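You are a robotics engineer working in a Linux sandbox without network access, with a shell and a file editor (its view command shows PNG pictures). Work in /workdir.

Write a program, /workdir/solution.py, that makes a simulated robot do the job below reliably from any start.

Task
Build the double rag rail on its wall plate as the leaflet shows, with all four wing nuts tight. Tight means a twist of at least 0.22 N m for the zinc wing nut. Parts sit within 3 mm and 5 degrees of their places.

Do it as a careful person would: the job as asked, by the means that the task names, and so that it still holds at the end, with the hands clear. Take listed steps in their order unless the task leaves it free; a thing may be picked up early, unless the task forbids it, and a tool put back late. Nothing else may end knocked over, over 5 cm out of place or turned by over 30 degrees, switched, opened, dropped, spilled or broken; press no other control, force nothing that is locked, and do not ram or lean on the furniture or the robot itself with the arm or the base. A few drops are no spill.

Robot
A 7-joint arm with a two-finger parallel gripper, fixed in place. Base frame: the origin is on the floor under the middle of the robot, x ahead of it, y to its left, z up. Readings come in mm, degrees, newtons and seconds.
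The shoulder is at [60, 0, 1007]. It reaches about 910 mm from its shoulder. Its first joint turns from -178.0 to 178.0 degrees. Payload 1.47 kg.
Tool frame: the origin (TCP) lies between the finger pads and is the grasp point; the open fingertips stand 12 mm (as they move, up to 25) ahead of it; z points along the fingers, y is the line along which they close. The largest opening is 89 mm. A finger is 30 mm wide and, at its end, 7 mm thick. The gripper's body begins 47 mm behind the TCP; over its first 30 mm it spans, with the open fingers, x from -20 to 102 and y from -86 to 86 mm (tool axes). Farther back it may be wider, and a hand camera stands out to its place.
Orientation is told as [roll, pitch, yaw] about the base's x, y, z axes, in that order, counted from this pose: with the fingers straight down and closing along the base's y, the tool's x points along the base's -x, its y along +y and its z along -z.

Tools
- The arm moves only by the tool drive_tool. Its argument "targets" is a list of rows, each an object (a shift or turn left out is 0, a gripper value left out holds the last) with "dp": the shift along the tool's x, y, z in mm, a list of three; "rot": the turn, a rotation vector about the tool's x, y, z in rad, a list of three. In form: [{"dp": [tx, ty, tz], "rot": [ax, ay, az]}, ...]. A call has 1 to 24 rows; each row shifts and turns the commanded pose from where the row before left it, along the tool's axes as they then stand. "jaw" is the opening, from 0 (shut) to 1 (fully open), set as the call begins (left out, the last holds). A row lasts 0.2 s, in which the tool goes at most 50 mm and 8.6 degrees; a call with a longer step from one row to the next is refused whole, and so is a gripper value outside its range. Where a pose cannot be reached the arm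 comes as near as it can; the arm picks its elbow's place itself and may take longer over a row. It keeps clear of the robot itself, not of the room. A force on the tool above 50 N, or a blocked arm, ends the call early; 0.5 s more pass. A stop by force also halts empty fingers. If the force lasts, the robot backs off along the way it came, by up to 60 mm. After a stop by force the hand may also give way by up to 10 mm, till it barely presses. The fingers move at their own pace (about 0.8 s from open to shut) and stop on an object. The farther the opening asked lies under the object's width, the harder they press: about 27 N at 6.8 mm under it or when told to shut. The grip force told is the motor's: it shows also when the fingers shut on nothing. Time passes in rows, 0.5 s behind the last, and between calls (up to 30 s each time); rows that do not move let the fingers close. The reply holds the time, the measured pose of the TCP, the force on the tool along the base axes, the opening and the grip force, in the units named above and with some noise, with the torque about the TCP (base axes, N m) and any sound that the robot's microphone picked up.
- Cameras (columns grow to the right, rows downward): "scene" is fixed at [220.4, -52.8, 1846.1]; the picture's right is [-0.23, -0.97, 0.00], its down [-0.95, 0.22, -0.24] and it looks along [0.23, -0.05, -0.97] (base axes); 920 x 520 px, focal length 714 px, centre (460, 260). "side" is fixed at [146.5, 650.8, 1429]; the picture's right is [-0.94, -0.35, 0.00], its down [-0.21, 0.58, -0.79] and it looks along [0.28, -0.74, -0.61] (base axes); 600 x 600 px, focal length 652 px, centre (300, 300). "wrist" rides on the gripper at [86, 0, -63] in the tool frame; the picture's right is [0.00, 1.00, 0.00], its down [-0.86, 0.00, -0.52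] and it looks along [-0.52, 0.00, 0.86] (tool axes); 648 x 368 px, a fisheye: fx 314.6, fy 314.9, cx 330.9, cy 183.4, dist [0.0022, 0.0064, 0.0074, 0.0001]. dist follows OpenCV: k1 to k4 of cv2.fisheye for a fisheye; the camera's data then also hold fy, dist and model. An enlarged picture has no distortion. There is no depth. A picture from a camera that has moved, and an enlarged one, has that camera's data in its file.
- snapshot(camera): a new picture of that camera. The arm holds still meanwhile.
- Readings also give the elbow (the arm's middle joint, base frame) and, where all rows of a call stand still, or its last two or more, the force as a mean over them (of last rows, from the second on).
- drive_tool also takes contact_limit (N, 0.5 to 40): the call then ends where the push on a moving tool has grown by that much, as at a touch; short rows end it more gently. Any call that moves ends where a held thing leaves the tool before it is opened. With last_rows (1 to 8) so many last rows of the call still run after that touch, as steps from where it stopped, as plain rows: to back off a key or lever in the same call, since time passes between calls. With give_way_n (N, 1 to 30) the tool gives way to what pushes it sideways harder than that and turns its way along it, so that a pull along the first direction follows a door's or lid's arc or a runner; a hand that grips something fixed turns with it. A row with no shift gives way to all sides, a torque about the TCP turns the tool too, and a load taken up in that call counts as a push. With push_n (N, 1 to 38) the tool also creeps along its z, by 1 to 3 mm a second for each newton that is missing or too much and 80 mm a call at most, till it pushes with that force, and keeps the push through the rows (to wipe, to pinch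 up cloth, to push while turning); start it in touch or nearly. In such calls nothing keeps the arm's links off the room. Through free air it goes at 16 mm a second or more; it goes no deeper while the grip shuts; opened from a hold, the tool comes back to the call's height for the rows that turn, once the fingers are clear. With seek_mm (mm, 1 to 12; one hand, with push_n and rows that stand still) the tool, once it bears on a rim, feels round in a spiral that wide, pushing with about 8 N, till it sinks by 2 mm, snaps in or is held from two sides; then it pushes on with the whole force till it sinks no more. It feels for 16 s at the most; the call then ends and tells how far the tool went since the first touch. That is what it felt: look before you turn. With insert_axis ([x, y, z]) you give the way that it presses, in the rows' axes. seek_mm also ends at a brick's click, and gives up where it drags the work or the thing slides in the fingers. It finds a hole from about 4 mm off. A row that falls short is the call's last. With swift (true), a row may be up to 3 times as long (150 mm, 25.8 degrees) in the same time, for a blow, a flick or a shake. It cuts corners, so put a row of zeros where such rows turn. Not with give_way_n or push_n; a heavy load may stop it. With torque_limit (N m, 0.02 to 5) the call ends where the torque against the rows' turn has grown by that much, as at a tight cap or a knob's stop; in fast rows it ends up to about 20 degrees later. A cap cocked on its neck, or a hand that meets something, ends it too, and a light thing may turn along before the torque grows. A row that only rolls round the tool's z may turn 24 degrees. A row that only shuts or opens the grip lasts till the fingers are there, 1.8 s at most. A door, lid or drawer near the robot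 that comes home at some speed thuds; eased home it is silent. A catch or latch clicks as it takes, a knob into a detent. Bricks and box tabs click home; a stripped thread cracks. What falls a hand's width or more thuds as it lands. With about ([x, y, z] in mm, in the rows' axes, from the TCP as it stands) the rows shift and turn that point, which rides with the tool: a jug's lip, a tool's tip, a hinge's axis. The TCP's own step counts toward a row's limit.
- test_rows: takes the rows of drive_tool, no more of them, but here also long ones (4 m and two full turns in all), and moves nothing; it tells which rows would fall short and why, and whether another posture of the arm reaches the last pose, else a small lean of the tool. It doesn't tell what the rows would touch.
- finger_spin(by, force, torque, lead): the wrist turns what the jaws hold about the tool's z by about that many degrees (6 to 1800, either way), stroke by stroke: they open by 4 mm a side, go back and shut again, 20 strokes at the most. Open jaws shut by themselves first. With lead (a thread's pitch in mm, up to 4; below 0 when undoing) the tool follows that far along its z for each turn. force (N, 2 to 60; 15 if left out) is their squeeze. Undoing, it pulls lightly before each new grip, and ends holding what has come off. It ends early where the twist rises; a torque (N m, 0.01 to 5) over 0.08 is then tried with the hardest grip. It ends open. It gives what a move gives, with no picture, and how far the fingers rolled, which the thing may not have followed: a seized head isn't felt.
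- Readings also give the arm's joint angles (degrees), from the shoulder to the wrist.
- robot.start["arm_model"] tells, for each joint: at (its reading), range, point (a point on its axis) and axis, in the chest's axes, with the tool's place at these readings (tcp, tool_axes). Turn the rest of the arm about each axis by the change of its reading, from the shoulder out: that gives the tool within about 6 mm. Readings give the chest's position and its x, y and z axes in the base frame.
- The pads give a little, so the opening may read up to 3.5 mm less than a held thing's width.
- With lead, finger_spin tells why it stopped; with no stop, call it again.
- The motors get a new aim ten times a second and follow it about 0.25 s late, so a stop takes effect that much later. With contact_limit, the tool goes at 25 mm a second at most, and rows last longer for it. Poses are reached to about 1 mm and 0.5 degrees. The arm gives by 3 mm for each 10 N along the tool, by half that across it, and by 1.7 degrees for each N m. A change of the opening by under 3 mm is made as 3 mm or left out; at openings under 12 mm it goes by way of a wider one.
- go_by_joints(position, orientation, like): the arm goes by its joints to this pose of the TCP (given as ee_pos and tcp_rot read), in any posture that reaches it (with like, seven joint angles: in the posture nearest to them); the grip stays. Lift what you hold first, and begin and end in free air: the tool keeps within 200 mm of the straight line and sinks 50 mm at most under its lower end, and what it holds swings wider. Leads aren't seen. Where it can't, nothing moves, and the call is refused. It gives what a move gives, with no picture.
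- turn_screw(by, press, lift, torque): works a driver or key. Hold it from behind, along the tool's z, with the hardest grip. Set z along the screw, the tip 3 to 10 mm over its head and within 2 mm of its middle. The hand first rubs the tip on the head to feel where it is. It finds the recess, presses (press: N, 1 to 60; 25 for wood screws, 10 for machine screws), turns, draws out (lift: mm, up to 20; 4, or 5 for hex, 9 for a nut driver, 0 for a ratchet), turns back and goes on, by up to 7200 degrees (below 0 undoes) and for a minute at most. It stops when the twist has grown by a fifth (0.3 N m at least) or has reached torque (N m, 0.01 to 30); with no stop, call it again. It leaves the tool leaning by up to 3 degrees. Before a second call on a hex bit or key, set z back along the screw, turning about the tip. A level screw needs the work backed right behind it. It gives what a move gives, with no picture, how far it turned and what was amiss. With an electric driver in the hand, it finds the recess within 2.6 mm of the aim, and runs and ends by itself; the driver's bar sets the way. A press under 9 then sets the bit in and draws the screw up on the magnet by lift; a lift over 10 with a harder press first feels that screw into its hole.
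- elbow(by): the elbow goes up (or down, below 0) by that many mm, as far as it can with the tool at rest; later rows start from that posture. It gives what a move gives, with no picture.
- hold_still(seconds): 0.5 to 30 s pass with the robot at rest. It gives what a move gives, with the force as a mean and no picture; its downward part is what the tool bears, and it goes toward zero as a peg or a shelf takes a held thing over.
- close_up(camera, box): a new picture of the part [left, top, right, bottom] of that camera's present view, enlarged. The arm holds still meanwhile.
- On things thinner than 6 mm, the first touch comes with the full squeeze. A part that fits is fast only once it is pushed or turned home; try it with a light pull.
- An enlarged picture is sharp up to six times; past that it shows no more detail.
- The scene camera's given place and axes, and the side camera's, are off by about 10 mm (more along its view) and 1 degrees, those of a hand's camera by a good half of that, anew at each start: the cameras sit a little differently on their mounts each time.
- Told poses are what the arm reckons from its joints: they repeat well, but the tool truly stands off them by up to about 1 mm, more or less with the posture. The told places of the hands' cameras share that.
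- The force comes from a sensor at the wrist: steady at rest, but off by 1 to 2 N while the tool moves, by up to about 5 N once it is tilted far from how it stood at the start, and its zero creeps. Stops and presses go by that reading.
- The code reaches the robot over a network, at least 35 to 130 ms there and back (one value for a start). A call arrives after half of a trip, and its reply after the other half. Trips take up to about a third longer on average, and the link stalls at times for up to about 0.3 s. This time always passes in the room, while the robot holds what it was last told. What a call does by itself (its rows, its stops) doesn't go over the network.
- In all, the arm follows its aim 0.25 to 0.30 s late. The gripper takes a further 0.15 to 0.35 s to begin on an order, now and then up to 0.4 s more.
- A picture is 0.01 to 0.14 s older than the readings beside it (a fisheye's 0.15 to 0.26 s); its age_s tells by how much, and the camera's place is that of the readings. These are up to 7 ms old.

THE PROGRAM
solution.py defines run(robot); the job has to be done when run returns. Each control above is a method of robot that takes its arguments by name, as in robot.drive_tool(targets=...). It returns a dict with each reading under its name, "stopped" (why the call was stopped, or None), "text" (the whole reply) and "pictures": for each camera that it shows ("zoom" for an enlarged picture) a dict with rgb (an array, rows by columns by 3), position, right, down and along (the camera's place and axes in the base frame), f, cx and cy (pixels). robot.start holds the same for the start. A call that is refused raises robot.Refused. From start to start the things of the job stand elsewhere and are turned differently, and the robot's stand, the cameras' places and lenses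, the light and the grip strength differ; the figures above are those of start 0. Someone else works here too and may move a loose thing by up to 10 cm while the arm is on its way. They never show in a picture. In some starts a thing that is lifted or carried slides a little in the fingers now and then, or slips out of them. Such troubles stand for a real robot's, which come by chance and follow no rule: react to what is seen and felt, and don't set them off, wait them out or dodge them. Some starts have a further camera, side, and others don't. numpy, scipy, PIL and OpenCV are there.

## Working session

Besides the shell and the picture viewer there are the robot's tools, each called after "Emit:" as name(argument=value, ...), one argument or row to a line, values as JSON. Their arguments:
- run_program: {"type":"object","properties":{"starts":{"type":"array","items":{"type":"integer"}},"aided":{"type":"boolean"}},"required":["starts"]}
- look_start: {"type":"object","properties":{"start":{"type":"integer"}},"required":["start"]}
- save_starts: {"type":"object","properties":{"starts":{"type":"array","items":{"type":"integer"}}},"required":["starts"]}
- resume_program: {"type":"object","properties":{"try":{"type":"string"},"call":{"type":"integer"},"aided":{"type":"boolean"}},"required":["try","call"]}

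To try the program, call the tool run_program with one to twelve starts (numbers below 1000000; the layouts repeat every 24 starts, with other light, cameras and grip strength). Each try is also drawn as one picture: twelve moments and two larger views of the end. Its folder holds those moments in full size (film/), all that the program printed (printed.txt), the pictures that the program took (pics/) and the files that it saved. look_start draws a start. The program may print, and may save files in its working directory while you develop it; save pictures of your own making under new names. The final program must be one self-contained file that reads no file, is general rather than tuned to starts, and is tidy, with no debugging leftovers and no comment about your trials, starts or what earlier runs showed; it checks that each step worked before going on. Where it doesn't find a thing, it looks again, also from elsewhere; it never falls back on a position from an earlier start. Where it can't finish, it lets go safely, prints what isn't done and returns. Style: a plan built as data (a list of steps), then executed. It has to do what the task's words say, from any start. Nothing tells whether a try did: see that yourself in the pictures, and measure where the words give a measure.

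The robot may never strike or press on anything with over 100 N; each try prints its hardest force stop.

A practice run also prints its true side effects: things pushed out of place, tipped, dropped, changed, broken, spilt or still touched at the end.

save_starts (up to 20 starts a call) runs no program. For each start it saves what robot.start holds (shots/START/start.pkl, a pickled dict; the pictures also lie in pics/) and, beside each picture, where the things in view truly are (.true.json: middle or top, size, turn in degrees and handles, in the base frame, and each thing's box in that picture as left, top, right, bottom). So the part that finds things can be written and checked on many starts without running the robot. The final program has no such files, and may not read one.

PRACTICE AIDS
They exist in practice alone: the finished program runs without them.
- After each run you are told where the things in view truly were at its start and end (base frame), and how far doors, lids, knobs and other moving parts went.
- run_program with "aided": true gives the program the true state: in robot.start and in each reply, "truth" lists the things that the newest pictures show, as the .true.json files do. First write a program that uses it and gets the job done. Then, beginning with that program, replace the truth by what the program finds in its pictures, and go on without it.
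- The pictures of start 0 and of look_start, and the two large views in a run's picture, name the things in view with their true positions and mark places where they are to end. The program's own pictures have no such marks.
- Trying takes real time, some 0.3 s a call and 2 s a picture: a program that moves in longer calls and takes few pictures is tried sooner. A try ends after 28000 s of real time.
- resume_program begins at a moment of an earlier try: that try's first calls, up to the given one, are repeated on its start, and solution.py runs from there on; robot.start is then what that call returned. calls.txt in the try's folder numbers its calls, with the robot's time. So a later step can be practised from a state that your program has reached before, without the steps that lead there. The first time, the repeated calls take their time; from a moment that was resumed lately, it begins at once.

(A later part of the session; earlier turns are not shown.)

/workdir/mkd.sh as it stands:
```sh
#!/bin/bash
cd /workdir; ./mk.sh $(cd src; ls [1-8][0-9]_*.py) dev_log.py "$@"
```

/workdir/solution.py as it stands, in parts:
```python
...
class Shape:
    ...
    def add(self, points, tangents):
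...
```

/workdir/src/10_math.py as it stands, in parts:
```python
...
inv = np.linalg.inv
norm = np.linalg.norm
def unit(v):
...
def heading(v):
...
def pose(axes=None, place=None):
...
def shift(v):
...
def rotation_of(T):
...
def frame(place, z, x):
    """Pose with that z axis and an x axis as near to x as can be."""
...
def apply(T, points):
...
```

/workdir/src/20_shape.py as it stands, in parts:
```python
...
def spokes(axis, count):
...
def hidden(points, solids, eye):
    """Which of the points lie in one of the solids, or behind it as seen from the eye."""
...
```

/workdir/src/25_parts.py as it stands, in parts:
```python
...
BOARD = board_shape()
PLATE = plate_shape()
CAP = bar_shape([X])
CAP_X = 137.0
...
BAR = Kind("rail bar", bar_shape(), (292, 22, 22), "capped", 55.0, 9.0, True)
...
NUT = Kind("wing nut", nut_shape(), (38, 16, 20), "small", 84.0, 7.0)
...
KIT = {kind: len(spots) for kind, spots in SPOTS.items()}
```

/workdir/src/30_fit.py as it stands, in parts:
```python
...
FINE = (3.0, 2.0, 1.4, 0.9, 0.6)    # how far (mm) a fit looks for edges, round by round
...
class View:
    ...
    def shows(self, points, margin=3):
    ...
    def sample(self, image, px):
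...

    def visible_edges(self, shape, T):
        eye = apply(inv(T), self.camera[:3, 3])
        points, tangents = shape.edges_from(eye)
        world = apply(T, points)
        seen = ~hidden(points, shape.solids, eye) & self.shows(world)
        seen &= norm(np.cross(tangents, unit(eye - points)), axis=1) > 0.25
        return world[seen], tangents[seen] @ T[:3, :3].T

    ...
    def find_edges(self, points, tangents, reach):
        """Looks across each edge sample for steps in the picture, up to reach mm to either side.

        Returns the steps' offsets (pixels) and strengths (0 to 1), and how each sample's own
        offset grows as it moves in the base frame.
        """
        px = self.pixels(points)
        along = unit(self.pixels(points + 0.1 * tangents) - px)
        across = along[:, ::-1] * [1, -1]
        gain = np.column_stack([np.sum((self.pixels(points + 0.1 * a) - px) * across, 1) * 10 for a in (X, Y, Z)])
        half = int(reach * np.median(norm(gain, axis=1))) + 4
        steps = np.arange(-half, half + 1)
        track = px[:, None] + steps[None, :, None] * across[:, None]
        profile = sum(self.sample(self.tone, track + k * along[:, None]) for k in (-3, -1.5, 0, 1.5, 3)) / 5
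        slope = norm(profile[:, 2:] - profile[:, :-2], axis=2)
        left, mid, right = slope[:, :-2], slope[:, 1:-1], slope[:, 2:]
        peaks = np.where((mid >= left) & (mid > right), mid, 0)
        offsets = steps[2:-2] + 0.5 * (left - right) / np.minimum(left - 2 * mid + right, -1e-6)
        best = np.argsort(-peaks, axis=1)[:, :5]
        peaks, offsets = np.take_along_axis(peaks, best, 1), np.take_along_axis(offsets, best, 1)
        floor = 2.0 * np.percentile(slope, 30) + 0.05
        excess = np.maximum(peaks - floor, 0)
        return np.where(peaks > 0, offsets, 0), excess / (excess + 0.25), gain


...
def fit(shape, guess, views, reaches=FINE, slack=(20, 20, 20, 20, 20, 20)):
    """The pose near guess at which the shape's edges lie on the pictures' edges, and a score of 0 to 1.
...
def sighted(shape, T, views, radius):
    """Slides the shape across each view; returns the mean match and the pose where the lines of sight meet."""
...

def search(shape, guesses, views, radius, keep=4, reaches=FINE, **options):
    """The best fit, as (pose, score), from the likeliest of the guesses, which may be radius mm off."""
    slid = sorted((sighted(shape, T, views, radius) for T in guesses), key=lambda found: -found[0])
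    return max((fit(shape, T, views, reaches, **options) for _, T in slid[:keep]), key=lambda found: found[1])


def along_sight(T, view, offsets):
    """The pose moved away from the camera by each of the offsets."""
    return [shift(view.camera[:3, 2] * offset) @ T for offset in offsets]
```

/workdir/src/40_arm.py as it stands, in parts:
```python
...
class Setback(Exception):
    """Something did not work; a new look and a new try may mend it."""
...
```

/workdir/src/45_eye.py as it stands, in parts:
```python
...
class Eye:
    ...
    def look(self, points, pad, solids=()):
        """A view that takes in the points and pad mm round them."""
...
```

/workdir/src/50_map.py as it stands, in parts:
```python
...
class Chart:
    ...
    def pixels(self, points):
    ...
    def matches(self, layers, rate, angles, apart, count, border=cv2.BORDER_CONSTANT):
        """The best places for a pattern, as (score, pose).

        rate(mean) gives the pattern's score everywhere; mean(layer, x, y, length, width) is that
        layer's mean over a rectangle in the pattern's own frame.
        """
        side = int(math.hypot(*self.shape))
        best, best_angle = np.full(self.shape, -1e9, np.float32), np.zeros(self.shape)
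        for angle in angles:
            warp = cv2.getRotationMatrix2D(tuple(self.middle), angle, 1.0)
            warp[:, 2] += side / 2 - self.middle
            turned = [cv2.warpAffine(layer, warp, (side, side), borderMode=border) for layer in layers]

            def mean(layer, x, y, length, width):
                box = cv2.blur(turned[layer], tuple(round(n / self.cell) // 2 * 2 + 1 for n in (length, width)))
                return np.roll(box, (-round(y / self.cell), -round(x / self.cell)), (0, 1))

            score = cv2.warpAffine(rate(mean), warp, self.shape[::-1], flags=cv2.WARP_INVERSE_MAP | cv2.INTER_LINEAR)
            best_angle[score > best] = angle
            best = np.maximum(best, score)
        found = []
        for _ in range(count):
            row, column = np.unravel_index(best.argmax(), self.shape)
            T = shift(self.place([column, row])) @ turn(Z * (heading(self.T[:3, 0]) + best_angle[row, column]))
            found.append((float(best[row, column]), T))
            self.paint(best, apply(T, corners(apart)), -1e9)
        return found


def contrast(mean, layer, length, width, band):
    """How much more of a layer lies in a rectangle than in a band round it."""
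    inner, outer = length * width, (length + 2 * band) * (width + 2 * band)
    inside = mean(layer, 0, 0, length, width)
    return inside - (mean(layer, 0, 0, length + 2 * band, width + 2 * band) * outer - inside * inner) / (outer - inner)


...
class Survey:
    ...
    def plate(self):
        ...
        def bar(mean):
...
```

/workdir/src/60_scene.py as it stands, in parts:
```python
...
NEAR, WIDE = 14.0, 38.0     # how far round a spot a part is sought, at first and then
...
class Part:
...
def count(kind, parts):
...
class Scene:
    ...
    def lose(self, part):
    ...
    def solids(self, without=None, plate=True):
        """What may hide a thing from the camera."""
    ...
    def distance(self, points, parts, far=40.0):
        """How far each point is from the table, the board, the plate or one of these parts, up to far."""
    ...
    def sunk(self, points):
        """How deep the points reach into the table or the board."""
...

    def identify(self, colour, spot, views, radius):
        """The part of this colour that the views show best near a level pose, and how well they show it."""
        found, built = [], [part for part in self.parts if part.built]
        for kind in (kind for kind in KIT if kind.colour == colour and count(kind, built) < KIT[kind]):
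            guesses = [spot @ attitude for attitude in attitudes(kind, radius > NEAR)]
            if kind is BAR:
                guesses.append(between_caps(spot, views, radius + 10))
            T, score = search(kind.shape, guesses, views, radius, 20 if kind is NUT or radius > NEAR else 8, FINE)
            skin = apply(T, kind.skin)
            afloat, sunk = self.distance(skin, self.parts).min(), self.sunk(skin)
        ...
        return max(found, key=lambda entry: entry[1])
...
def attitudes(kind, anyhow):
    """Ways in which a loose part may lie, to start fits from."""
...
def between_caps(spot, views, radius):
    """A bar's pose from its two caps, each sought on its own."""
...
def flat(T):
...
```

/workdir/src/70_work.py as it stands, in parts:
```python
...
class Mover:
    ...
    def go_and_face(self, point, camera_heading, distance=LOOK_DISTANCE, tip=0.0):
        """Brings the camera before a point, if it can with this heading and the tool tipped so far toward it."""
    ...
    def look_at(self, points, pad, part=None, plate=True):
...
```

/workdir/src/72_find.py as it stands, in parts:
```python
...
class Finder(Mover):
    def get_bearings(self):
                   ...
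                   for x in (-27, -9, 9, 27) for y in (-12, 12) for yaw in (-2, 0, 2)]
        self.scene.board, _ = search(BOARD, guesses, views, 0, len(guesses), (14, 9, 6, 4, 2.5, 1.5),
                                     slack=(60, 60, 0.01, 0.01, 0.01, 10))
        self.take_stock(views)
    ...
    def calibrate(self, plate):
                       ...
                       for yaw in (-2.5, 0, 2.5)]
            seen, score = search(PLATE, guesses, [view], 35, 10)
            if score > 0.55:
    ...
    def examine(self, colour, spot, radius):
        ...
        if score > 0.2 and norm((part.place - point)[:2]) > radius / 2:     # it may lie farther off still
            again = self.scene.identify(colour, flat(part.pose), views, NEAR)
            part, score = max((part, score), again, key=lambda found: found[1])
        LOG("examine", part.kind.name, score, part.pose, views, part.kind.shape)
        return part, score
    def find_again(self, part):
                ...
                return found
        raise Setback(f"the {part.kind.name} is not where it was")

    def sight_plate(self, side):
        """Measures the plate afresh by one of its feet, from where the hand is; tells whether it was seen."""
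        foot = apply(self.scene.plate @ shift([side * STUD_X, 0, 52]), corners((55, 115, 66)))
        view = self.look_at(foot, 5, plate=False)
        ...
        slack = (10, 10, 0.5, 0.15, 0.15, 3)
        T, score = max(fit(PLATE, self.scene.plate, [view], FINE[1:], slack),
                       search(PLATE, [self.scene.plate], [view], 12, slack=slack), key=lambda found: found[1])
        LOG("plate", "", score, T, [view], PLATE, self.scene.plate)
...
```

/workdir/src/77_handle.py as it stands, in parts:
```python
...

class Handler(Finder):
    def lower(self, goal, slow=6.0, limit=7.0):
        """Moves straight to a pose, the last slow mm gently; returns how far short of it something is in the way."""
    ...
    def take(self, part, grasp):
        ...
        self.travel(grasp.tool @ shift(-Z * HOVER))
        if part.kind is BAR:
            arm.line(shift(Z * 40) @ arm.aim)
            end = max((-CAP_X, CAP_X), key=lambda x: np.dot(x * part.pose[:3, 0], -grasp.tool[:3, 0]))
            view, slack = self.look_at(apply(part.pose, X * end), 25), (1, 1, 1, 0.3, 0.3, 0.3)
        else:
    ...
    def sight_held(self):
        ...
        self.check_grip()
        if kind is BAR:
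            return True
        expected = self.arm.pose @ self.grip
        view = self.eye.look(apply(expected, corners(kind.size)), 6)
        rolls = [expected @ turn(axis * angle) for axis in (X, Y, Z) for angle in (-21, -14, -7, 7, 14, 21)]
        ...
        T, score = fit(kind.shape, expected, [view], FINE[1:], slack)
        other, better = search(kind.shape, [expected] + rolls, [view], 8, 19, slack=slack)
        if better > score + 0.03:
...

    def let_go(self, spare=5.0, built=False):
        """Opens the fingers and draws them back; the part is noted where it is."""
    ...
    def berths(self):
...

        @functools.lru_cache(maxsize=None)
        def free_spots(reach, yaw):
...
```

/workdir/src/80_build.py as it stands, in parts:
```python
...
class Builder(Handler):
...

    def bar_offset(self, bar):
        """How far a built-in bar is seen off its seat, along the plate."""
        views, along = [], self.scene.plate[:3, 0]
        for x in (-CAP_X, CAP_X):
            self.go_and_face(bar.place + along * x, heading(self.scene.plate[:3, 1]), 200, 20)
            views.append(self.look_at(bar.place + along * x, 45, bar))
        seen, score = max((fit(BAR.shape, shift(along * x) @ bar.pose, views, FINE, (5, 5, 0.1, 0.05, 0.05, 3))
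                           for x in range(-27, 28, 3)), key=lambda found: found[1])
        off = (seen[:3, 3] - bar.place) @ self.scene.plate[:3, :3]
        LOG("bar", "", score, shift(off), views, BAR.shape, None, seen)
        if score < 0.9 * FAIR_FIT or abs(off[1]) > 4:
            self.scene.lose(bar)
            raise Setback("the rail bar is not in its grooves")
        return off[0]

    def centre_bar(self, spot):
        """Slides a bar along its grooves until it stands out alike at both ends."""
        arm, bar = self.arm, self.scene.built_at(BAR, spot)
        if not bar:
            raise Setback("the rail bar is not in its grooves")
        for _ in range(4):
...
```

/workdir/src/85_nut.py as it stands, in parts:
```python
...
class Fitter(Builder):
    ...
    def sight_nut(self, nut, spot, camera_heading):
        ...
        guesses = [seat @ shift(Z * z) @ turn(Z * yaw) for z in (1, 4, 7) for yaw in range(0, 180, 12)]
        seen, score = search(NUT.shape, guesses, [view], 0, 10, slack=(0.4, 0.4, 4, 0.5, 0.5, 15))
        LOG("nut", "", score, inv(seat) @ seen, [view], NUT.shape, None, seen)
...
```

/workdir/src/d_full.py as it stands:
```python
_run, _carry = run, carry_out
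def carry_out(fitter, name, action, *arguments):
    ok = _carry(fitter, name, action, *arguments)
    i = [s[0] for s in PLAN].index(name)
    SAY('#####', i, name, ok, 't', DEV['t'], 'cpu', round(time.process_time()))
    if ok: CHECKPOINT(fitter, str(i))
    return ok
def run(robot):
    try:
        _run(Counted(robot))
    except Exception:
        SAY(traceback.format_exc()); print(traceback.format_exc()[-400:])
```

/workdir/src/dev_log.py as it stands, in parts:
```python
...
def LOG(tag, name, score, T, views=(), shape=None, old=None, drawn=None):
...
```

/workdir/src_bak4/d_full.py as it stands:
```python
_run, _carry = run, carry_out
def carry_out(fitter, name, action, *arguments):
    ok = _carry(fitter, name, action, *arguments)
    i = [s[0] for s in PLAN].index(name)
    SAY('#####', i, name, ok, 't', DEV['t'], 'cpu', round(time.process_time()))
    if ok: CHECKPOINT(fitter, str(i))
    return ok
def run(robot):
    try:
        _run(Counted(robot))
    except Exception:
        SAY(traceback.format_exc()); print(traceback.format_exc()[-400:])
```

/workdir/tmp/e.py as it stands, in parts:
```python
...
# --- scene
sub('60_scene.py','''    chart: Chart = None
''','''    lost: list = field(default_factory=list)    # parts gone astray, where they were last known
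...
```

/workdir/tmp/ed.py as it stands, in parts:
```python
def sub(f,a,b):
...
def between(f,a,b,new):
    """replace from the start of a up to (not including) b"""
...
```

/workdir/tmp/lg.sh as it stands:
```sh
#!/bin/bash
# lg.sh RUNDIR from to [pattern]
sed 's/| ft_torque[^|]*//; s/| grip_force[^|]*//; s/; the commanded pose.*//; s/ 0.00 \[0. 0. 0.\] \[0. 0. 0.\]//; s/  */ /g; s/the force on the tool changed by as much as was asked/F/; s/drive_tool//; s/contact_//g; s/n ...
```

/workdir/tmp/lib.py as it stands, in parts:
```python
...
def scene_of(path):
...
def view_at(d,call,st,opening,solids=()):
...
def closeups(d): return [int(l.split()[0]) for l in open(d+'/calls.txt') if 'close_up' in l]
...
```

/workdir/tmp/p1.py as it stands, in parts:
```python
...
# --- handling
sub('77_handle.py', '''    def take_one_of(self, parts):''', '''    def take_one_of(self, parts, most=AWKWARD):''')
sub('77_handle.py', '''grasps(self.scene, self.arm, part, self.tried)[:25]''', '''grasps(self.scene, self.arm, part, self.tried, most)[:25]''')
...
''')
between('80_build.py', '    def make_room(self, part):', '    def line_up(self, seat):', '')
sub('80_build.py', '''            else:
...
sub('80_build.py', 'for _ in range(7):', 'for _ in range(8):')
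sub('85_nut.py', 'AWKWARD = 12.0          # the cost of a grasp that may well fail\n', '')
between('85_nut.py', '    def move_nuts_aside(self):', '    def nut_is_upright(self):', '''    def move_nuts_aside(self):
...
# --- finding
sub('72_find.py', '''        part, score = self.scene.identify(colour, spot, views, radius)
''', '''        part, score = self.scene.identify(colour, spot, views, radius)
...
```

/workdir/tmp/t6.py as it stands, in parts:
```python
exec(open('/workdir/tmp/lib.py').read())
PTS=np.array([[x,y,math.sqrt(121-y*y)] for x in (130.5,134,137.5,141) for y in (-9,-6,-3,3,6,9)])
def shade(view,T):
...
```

View /workdir/tmp/a.png

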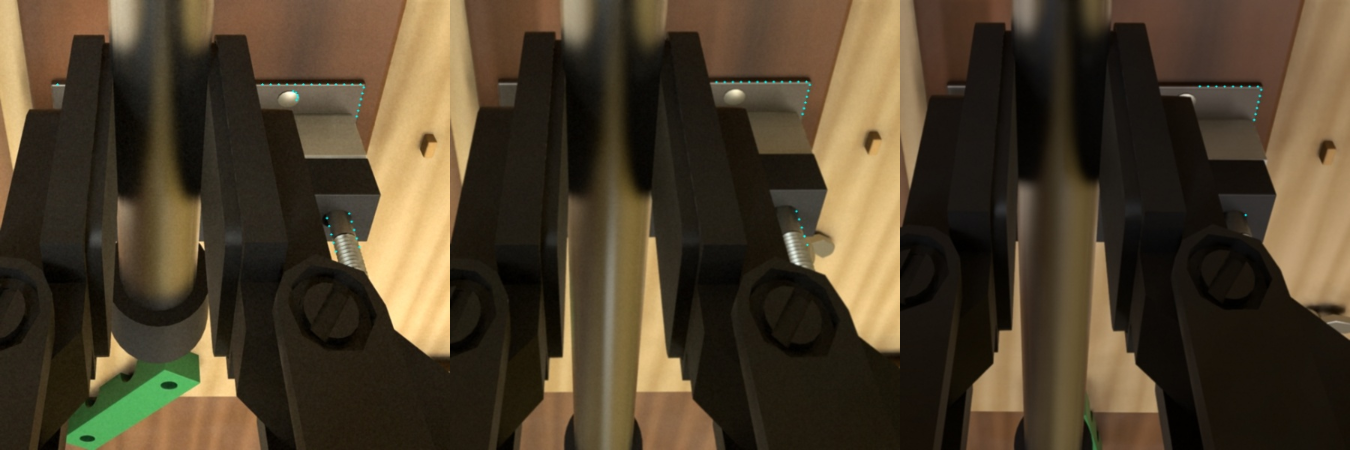

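```bash
cd /workdir; tmp/lg.sh 034_start27 140 160 . 150 | grep -v call; tmp/lg.sh 034_start27 160 244 'examine|berth|hover|####' 120;  grep -h "examine" runs/03[34]*/log.txt | awk '{s=$0; sub(/.*examine [a-z ]*/,"",s); gsub(/[\[\]]/," ",s); split(s,a," "); if (a[1]>0.31 && (a[4]<742 || a[4]>775)) print}' | cut -c1-110 | head -30
```

```text
140 c734 t942 !!! screw on the near left wing nut: the wing nut slipped out of the fingers
141 c757 t969 plate 0.73 [564.1 -19.8 749.8] [ 0.1 -0.2 -90.1] moved [0.1 0.1 0.1] [-0. 0. 0.]
142 c765 t981 examine wing nut 0.59 [ 564.7 -406.1 748.6] [128. -36.1 -16.3]
143 c766 t981 grasp open 49 width 37 bite 7.0 polar [439. -43. 776. 0. -0. -29.] 0.00 [-4.5 -0. 19. ] [68.9 69.3 69.1]
144 c770 t991 hover wing nut 0.63 [ 381.6 -292.2 757.1] [ -18.9 116.5 -118. ] moved [-0.1 0.4 0. ] [-0.7 -0.6 -0.2]
145 c774 t1000 shut width 38.0 force 21.7 [0.6, 0.3, 0.0] 0.00 [-4.5 -0.2 18.9] [69.6 70. 69. ]
146 c777 t1004 !!! screw on the near left wing nut: the wing nut slipped out of the fingers
147 c799 t1029 plate 0.74 [564.1 -19.7 749.8] [ 0.1 -0.2 -90.1] moved [-0. 0. -0.] [-0. -0. 0.]
148 c807 t1040 examine wing nut 0.48 [ 363.1 -277.7 715.8] [-88.9 64.7 -77.6]
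149 c807 t1040 twisted [60.0, -16.9, -96.4, 127.8, -21.8, 52.4, -25.9] 0.00 [ 407.2 -285.1 886. ] [179.8 4.6 -0.3]
150 c809 t1052 untwisted [-38.6, 19.7, -0.9, 66.3, 0.1, 94.0, -42.3] 0.00 [ 493.4 -355.4 1119.6] [179.7 4.6 -0.3]
151 c810 t1052 grasp open 49 width 37 bite 7.0 polar [365. 28. 776. 0. -0. -82.] 0.00 [-4.5 0. 19. ] [-68.1 68.2 -69.9]
152 c814 t1059 hover wing nut 0.58 [378.4 177.6 757. ] [86.3 27.2 28.7] moved [-0.1 0.2 0.1] [-1.4 -1.9 -0.4]
153 c820 t1070 shut width 38.0 force 21.4 [0.6, 0.2, 0.0] 0.00 [-4.2 -0.6 18.5] [-69.8 69.7 -67.9]
154 c824 t1075 held wing nut 0.68 [-4.1 -0. 18.2] [-70.2 68.5 -67.9] moved [ 0.1 0.5 -0.3] [-0.5 -0.5 0.8]
155 c825 t1075 berth [450. 32. 774. -66. 2. -91.] 0.00 [449.6 225. 762.7] [23.5 6.2 29.6]
156 c834 t1089 short 0.26 [450.2 224.7 762.8] [23.8 6.2 29.6]
157 c844 t1100 examine wing nut 0.51 [449.5 228.7 758.6] [-0.4 0.3 33.7]
158 c845 t1100 grasp open 28 width 16 bite 7.0 polar [452. 30. 776. -0. 0. 3.] 0.00 [ 0. -0. 17.5] [-180. 0. -0.]
159 c849 t1109 hover wing nut 0.57 [448.9 228.4 758.7] [-0.3 0.3 33.9] moved [-0.6 -0.3 0.1] [0.2 0. 0.2]
160 c855 t1120 shut width 16.0 force 21.9 [0.8, 0.0, -0.1] 0.00 [-0. 0.1 16.9] [-180. 0.5 -0.1]
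##### 14 screw on the near left wing nut True t 1273.0 cpu 100
194 c954 t1286 hover wing nut 0.55 [348.8 96.7 748.5] [ 94.2 -115.3 -42.1] moved [0.2 0.2 0. ] [0.2 0.6 0.2]
197 c963 t1299 berth [458. 26. 775. 1. 4. -42.] 0.00 [460.9 204.3 761.1] [120.8 87.8 27.7]
199 c981 t1325 examine wing nut 0.51 [454.1 204.8 757. ] [84.2 52.3 75.7]
201 c986 t1345 hover wing nut 0.61 [453.8 204.4 757.1] [84.2 51.9 75.4] moved [-0.4 -0.4 0. ] [-0.1 -0.1 -0.5]
204 c996 t1360 berth [ 456. 28. 779. -59. 37. -123.] 0.00 [460.9 204.3 760.8] [19.7 -3.7 12.8]
206 c1011 t1384 examine wing nut 0.54 [461.9 205.9 758.6] [ -0.2 -0.1 -165.6]
208 c1016 t1393 hover wing nut 0.55 [461.2 206. 758.6] [ -0.3 -0. -165.4] moved [-0.7 0.1 0. ] [0.1 0. 0.2]
##### 15 screw on the far left wing nut True t 1550.9 cpu 125
243 c1134 t1595 examine wing nut 0.51 [ 560.3 -449.6 746.7] [120.3 -14.1 -8.8]
165 c793 t1097 examine wing nut 0.58 [520.8 -37.8 781.2] [147.8   9.5  94.9]
 19 c169 t218 examine wing nut 0.52 [ 366.1 -299.6  737.2] [105.2  49.   91.4]
 44 c285 t374 examine lower saddle 0.84 [555.6  35.1 775.4] [ 0.6 -0.  -0.6]
 75 c441 t572 examine rail bar 0.39 [ 582.2 -106.2  793. ] [-11.6 -11.4 -89.8]
 82 c494 t637 examine rail bar 0.32 [ 577.1 -104.4  778.6] [ -0.   -0.1 -92.4]
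 84 c510 t654 examine rail bar 0.59 [ 582.3 -103.6  803.3] [ -7.9  -8.  -90.1]
148 c807 t1040 examine wing nut 0.48 [ 363.1 -277.7  715.8] [-88.9  64.7 -77.6]
259 c1226 t1739 examine wing nut 0.45 [ 365.2 -272.4  716.8] [101.5  47.7  94.1]
133 c746 t969 examine rail bar 0.42 [479.1 -56.  779. ] [-10.3  -8.2 -78.7]
138 c792 t1020 examine rail bar 0.37 [491.6 -59.9 775.8] [ -3.3  -4.1 -77.1]
139 c800 t1028 examine rail bar 0.55 [502.1 -68.7 793.5] [  3.5   4.  -85. ]
149 c886 t1127 examine rail bar 0.50 [505.1 -69.  795.6] [  2.7   3.  -83.8]
```

```bash
cd /workdir/tmp; cat > p3.py <<'E'
from ed import *
between('30_fit.py', 'def search(shape, guesses', 'def along_sight', '''def fits(shape, guesses, views, radius, keep=4, **options):
    """Fits, as (pose, score), from the likeliest of the guesses, which may be radius mm off."""
    slid = sorted((sighted(shape, T, views, radius) for T in guesses), key=lambda found: -found[0])
    return [fit(shape, T, views, **options) for _, T in slid[:keep]]


def best(pairs):
    """Of (thing, score) pairs, the one that scores highest."""
    return max(pairs, key=lambda pair: pair[1])


''')
sub('30_fit.py', '''        best = np.argsort(-peaks, axis=1)[:, :5]
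        peaks, offsets = np.take_along_axis(peaks, best, 1), np.take_along_axis(offsets, best, 1)''',
'''        highest = np.argsort(-peaks, axis=1)[:, :5]
        peaks, offsets = np.take_along_axis(peaks, highest, 1), np.take_along_axis(offsets, highest, 1)''')
s=open('/workdir/src/50_map.py').read()
import re
s=s.replace('best_angle','top_angle'); i=s.index('        side = int(math.hypot'); j=s.index('def contrast'); s=s[:i]+re.sub(r'\bbest\b','top',s[i:j])+s[j:]
open('/workdir/src/50_map.py','w').write(s)
between('60_scene.py', '    def identify(self', '@functools.lru_cache', '''    def weigh(self, kind, T, score, views):
        """The part that a fit shows, and its score less what speaks against it: it floats, sinks in or is hidden."""
        skin = apply(T, kind.skin)
        afloat = self.distance(skin, self.parts).min()
        in_sight = np.mean([view.shows(apply(T, kind.shape.points)) for view in views])
        score = (score * min(1.0, in_sight / 0.6) - 0.03 * np.clip(abs(afloat) - 2.5, 0, 4)
                 - 0.06 * max(0.0, self.sunk(skin) - 2.5))
        return Part(kind, shift(-Z * afloat) @ T if abs(afloat) < 2 else T), score

    def identify(self, colour, spot, views, radius):
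        """The part of this colour that the views show best near a level pose, and how well they show it."""
        found, built = [], [part for part in self.parts if part.built]
        for kind in (kind for kind in KIT if kind.colour == colour and count(kind, built) < KIT[kind]):
            guesses = [spot @ attitude for attitude in attitudes(kind, radius > NEAR)]
            if kind is BAR:
                guesses.append(between_caps(spot, views, radius + 10))
            keep = 20 if kind is NUT or radius > NEAR else 8
            found += [self.weigh(kind, T, score, views) for T, score in fits(kind.shape, guesses, views, radius, keep)]
        return best(found)


''')
sub('72_find.py', '''        self.scene.board, _ = search(BOARD, guesses, views, 0, len(guesses), (14, 9, 6, 4, 2.5, 1.5),
                                     slack=(60, 60, 0.01, 0.01, 0.01, 10))''',
'''        self.scene.board, _ = best(fit(BOARD, T, views, (14, 9, 6, 4, 2.5, 1.5), (60, 60, 0.01, 0.01, 0.01, 10))
                                   for T in guesses)''')
sub('72_find.py', 'search(PLATE, guesses, [view], 35, 10)', 'best(fits(PLATE, guesses, [view], 35, 10))')
sub('72_find.py', '''            again = self.scene.identify(colour, flat(part.pose), views, NEAR)
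            part, score = max((part, score), again, key=lambda found: found[1])
''', '''            part, score = best([(part, score), self.scene.identify(colour, flat(part.pose), views, NEAR)])
''')
sub('72_find.py', '''        T, score = max(fit(PLATE, self.scene.plate, [view], FINE[1:], slack),
                       search(PLATE, [self.scene.plate], [view], 12, slack=slack), key=lambda found: found[1])''',
'''        T, score = best([fit(PLATE, self.scene.plate, [view], FINE[1:], slack),
                         *fits(PLATE, [self.scene.plate], [view], 12, slack=slack)])''')
sub('77_handle.py', 'search(kind.shape, [expected] + rolls, [view], 8, 19, slack=slack)', 'best(fits(kind.shape, [expected] + rolls, [view], 8, 19, slack=slack))')
sub('85_nut.py', 'search(NUT.shape, guesses, [view], 0, 10, slack=(0.4, 0.4, 4, 0.5, 0.5, 15))', 'best(fits(NUT.shape, guesses, [view], 0, 10, slack=(0.4, 0.4, 4, 0.5, 0.5, 15)))')
# a nut that has rolled
sub('77_handle.py', '''            raise Setback(f"the {part.kind.name} is not where it was")
        if part.kind is not BAR:
''', '''            raise Setback(f"the {part.kind.name} is not where it was")
        if part.kind is NUT and not part.upright and norm(T[:3, 3] - part.place) > 1.3 + 0.3 * len(self.tried):
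            raise Setback("the wing nut has rolled")
        if part.kind is not BAR:
''')
# the bar in the hand
sub('77_handle.py', '''        if part.kind is BAR:
            along = unit(self.grip[:3, 0] * [1, 0, 1])
            self.grip = frame(self.grip[:3, 3] * [1, 0, 1], along[2] * along - Z, along)
''', '''        if part.kind is BAR:
            self.grip = bar_grip(self.grip[:3, 3], self.grip[:3, 0])
''')
sub('77_handle.py', '''class Handler(Finder):
''', '''def bar_grip(middle, along):
    """A bar's pose between the pads, with its x axis pointing away from the camera."""
    along = unit(along * [1, 0, 1]) * -np.sign(along[0])
    return frame(middle * [1, 0, 1], along[2] * along - Z, along)


class Handler(Finder):
''')
sub('77_handle.py', '''        if kind is BAR:
            return True
        expected''', '''        if kind is BAR:
            self.sight_held_bar()
            return True
        expected''')
sub('77_handle.py', '''    def let_go(self, spare''', '''    def sight_held_bar(self):
        """Looks between the fingers at the bar's farther cap, which shows whether the bar has slid."""
        pivot = self.grip[:3, 3] - self.grip[:3, 0] * self.grip[0, 3] / self.grip[0, 0]
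        centred = self.arm.pose @ pose(self.grip[:3, :3], pivot)
        view = self.eye.look(apply(centred, [X * 35, X * 250]), 20)
        slack = (8, 8, 8, 1.5, 1.5, 1.5)
        _, unmoved = best(fits(CAP, [view.tool @ self.grip], [view], 3, slack=slack))
        T, score = best(fits(CAP, [centred @ shift(X * x) for x in range(-95, 96, 10)], [view], 10, 8, slack=slack))
        cap = apply(inv(view.tool) @ T, X * CAP_X)
        LOG("cap", f"unmoved {unmoved:.2f}", score, shift(cap - apply(self.grip, X * CAP_X)), [view], CAP, None, T)
        if score > max(0.5, unmoved + 0.15) and abs(cap[1]) < 4 and norm(cap - apply(self.grip, X * CAP_X)) > 10:
            self.grip = bar_grip(cap - unit(cap - pivot) * CAP_X, cap - pivot)

    def let_go(self, spare''')
# the bar in its grooves
between('80_build.py', '    def bar_offset(self, bar):', '    def centre_bar(self', '''    def bar_offset(self, bar):
        """How far a built-in bar is seen off its seat, along the plate."""
        along = self.scene.plate[:3, 0]
        for tip in (20, 0, 35):
            views = []
            for x in (-CAP_X, CAP_X):
                self.go_and_face(bar.place + along * x, heading(self.scene.plate[:3, 1]), 200, tip)
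                views.append(self.look_at(bar.place + along * x, 45, bar))
            seen, score = best(fit(BAR.shape, shift(along * x) @ bar.pose, views, FINE, (5, 5, 0.1, 0.05, 0.05, 3))
                               for x in range(-27, 28, 3))
            off = (seen[:3, 3] - bar.place) @ self.scene.plate[:3, :3]
            shades = [view.shade(seen[:3, 3] + along * x + Z * 9 + 6 * spokes(Z, 16))
                      for view, x in zip(views, (-CAP_X, CAP_X))]
            LOG("bar", f"shade {max(shades):.2f}", score, shift(off), views, BAR.shape, None, seen)
            if score > 0.2 and max(shades) < 0.53 and abs(off[1]) < 4:
                return off[0]
        self.scene.lose(bar)
        raise Setback("the rail bar is not in its grooves")

''')
sub('30_fit.py', '''    def visible_edges(self, shape, T):''', '''    def shade(self, points):
        """How bright the picture is at these points, as a share of its bright parts."""
        red = self.rgb[..., 0]
        return np.median(self.sample(red, self.pixels(points)[None])) / np.percentile(red, 85)

    def visible_edges(self, shape, T):''')
E
python3 p3.py; cd ..; grep -n "search(" src/[1-8]*.py; ./mkd.sh d_full.py; cd tmp; cat > t7.py <<'E'
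exec(open('/workdir/tmp/lib.py').read())
# in-hand cap on old 'plate' pictures; identify on the phantom pictures
for s,c in ((27,378),(8,402),(1,336),(27,527)):
    d=f'/workdir/runs/034_start{s}'; S,st=scene_of(d+'/state_5.pkl'); view=view_at(d,c,st,16)
    grip=bar_grip(np.array([0,0,17.3]),X); centred=view.tool@grip; slack=(8,8,8,1.5,1.5,1.5)
    print(s,best(fits(CAP,[centred],[view],3,slack=slack))[1],end=' ')
    T,score=best(fits(CAP,[centred@shift(X*x) for x in range(-95,96,10)],[view],10,8,slack=slack)); print(score,apply(inv(view.tool)@T,X*CAP_X))
d='/workdir/runs/034_start27'; S,st=scene_of(d+'/state_13.pkl'); S.parts=[p for p in S.parts if p.built]; C=closeups(d)
for c in (807,1210,1226):
    V=[view_at(d,k,st,88,S.solids()) for k in (C[C.index(c)-1],c)]
    for r in (NEAR,WIDE):
        p,sc=S.identify('small',shift([379,-289,755]),V,r); print(c,r,round(sc,2),p.place,rotation_of(p.pose))
E
python3 t7.py
```

```text
27 0.14241104104597596 0.695909868441319 [-51.31   0.03  17.61]
8 0.9459398592267378 0.936700837933238 [-137.65    0.11   18.34]
1 0.945489551634593 0.9370208331214137 [-136.47   -0.01   17.51]
27 0.0 0.9516499950275369 [-117.2     0.26   17.83]
807 14.0 0.4 [ 378.76 -283.27  762.03] [-0.4  -0.6  44.67]
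807 38.0 0.4 [ 378.76 -283.27  762.03] [-0.4  -0.6  44.67]
1210 14.0 0.39 [ 376.75 -286.15  761.64] [  -0.41   -0.36 -128.65]
1210 38.0 0.5 [ 401.44 -291.23  758.66] [111.44 -53.02 -30.66]
1226 14.0 0.4 [ 376.45 -286.07  758.74] [ 1.08 -0.72 51.07]
1226 38.0 0.4 [ 376.45 -286.07  758.74] [ 1.08 -0.72 51.07]
```

```bash
cd /workdir; sed -i 's/norm(cap - apply(self.grip, X \* CAP_X)) > 10:/norm(cap - apply(self.grip, X * CAP_X)) > 5:/' src/77_handle.py; ./mkd.sh d_full.py; python3 - <<'E'
import ast,builtins
src=open('/workdir/solution.py').read(); t=ast.parse(src)
defined=set(dir(builtins))
for n in ast.walk(t):
    if isinstance(n,(ast.FunctionDef,ast.ClassDef)): defined.add(n.name)
    elif isinstance(n,ast.Name) and isinstance(n.ctx,ast.Store): defined.add(n.id)
    elif isinstance(n,ast.arg): defined.add(n.arg)
    elif isinstance(n,ast.alias): defined.add((n.asname or n.name).split('.')[0])
    elif isinstance(n,ast.ExceptHandler) and n.name: defined.add(n.name)
print({n.id for n in ast.walk(t) if isinstance(n,ast.Name)}-defined)
E
grep -n "\bbest\b" solution.py | grep -v '"""' | cut -c1-110
```

```text
set()
486:def best(pairs):
1079:        return best(found)
1238:        self.scene.board, _ = best(fit(BOARD, T, views, (14, 9, 6, 4, 2.5, 1.5), (60, 60, 0.01, 0.01, 0.0
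1264:            seen, score = best(fits(PLATE, guesses, [view], 35, 10))
1335:            part, score = best([(part, score), self.scene.identify(colour, flat(part.pose), views, NEAR)]
1356:        T, score = best([fit(PLATE, self.scene.plate, [view], FINE[1:], slack),
1474:    Right side up is best; it may be let go at some slant, from which it falls to its rest. Else it is
1625:        other, better = best(fits(kind.shape, [expected] + rolls, [view], 8, 19, slack=slack))
1639:        _, unmoved = best(fits(CAP, [view.tool @ self.grip], [view], 3, slack=slack))
1640:        T, score = best(fits(CAP, [centred @ shift(X * x) for x in range(-95, 96, 10)], [view], 10, 8, sl
1939:            seen, score = best(fit(BAR.shape, shift(along * x) @ bar.pose, views, FINE, (5, 5, 0.1, 0.05,
2058:        seen, score = best(fits(NUT.shape, guesses, [view], 0, 10, slack=(0.4, 0.4, 4, 0.5, 0.5, 15)))
```

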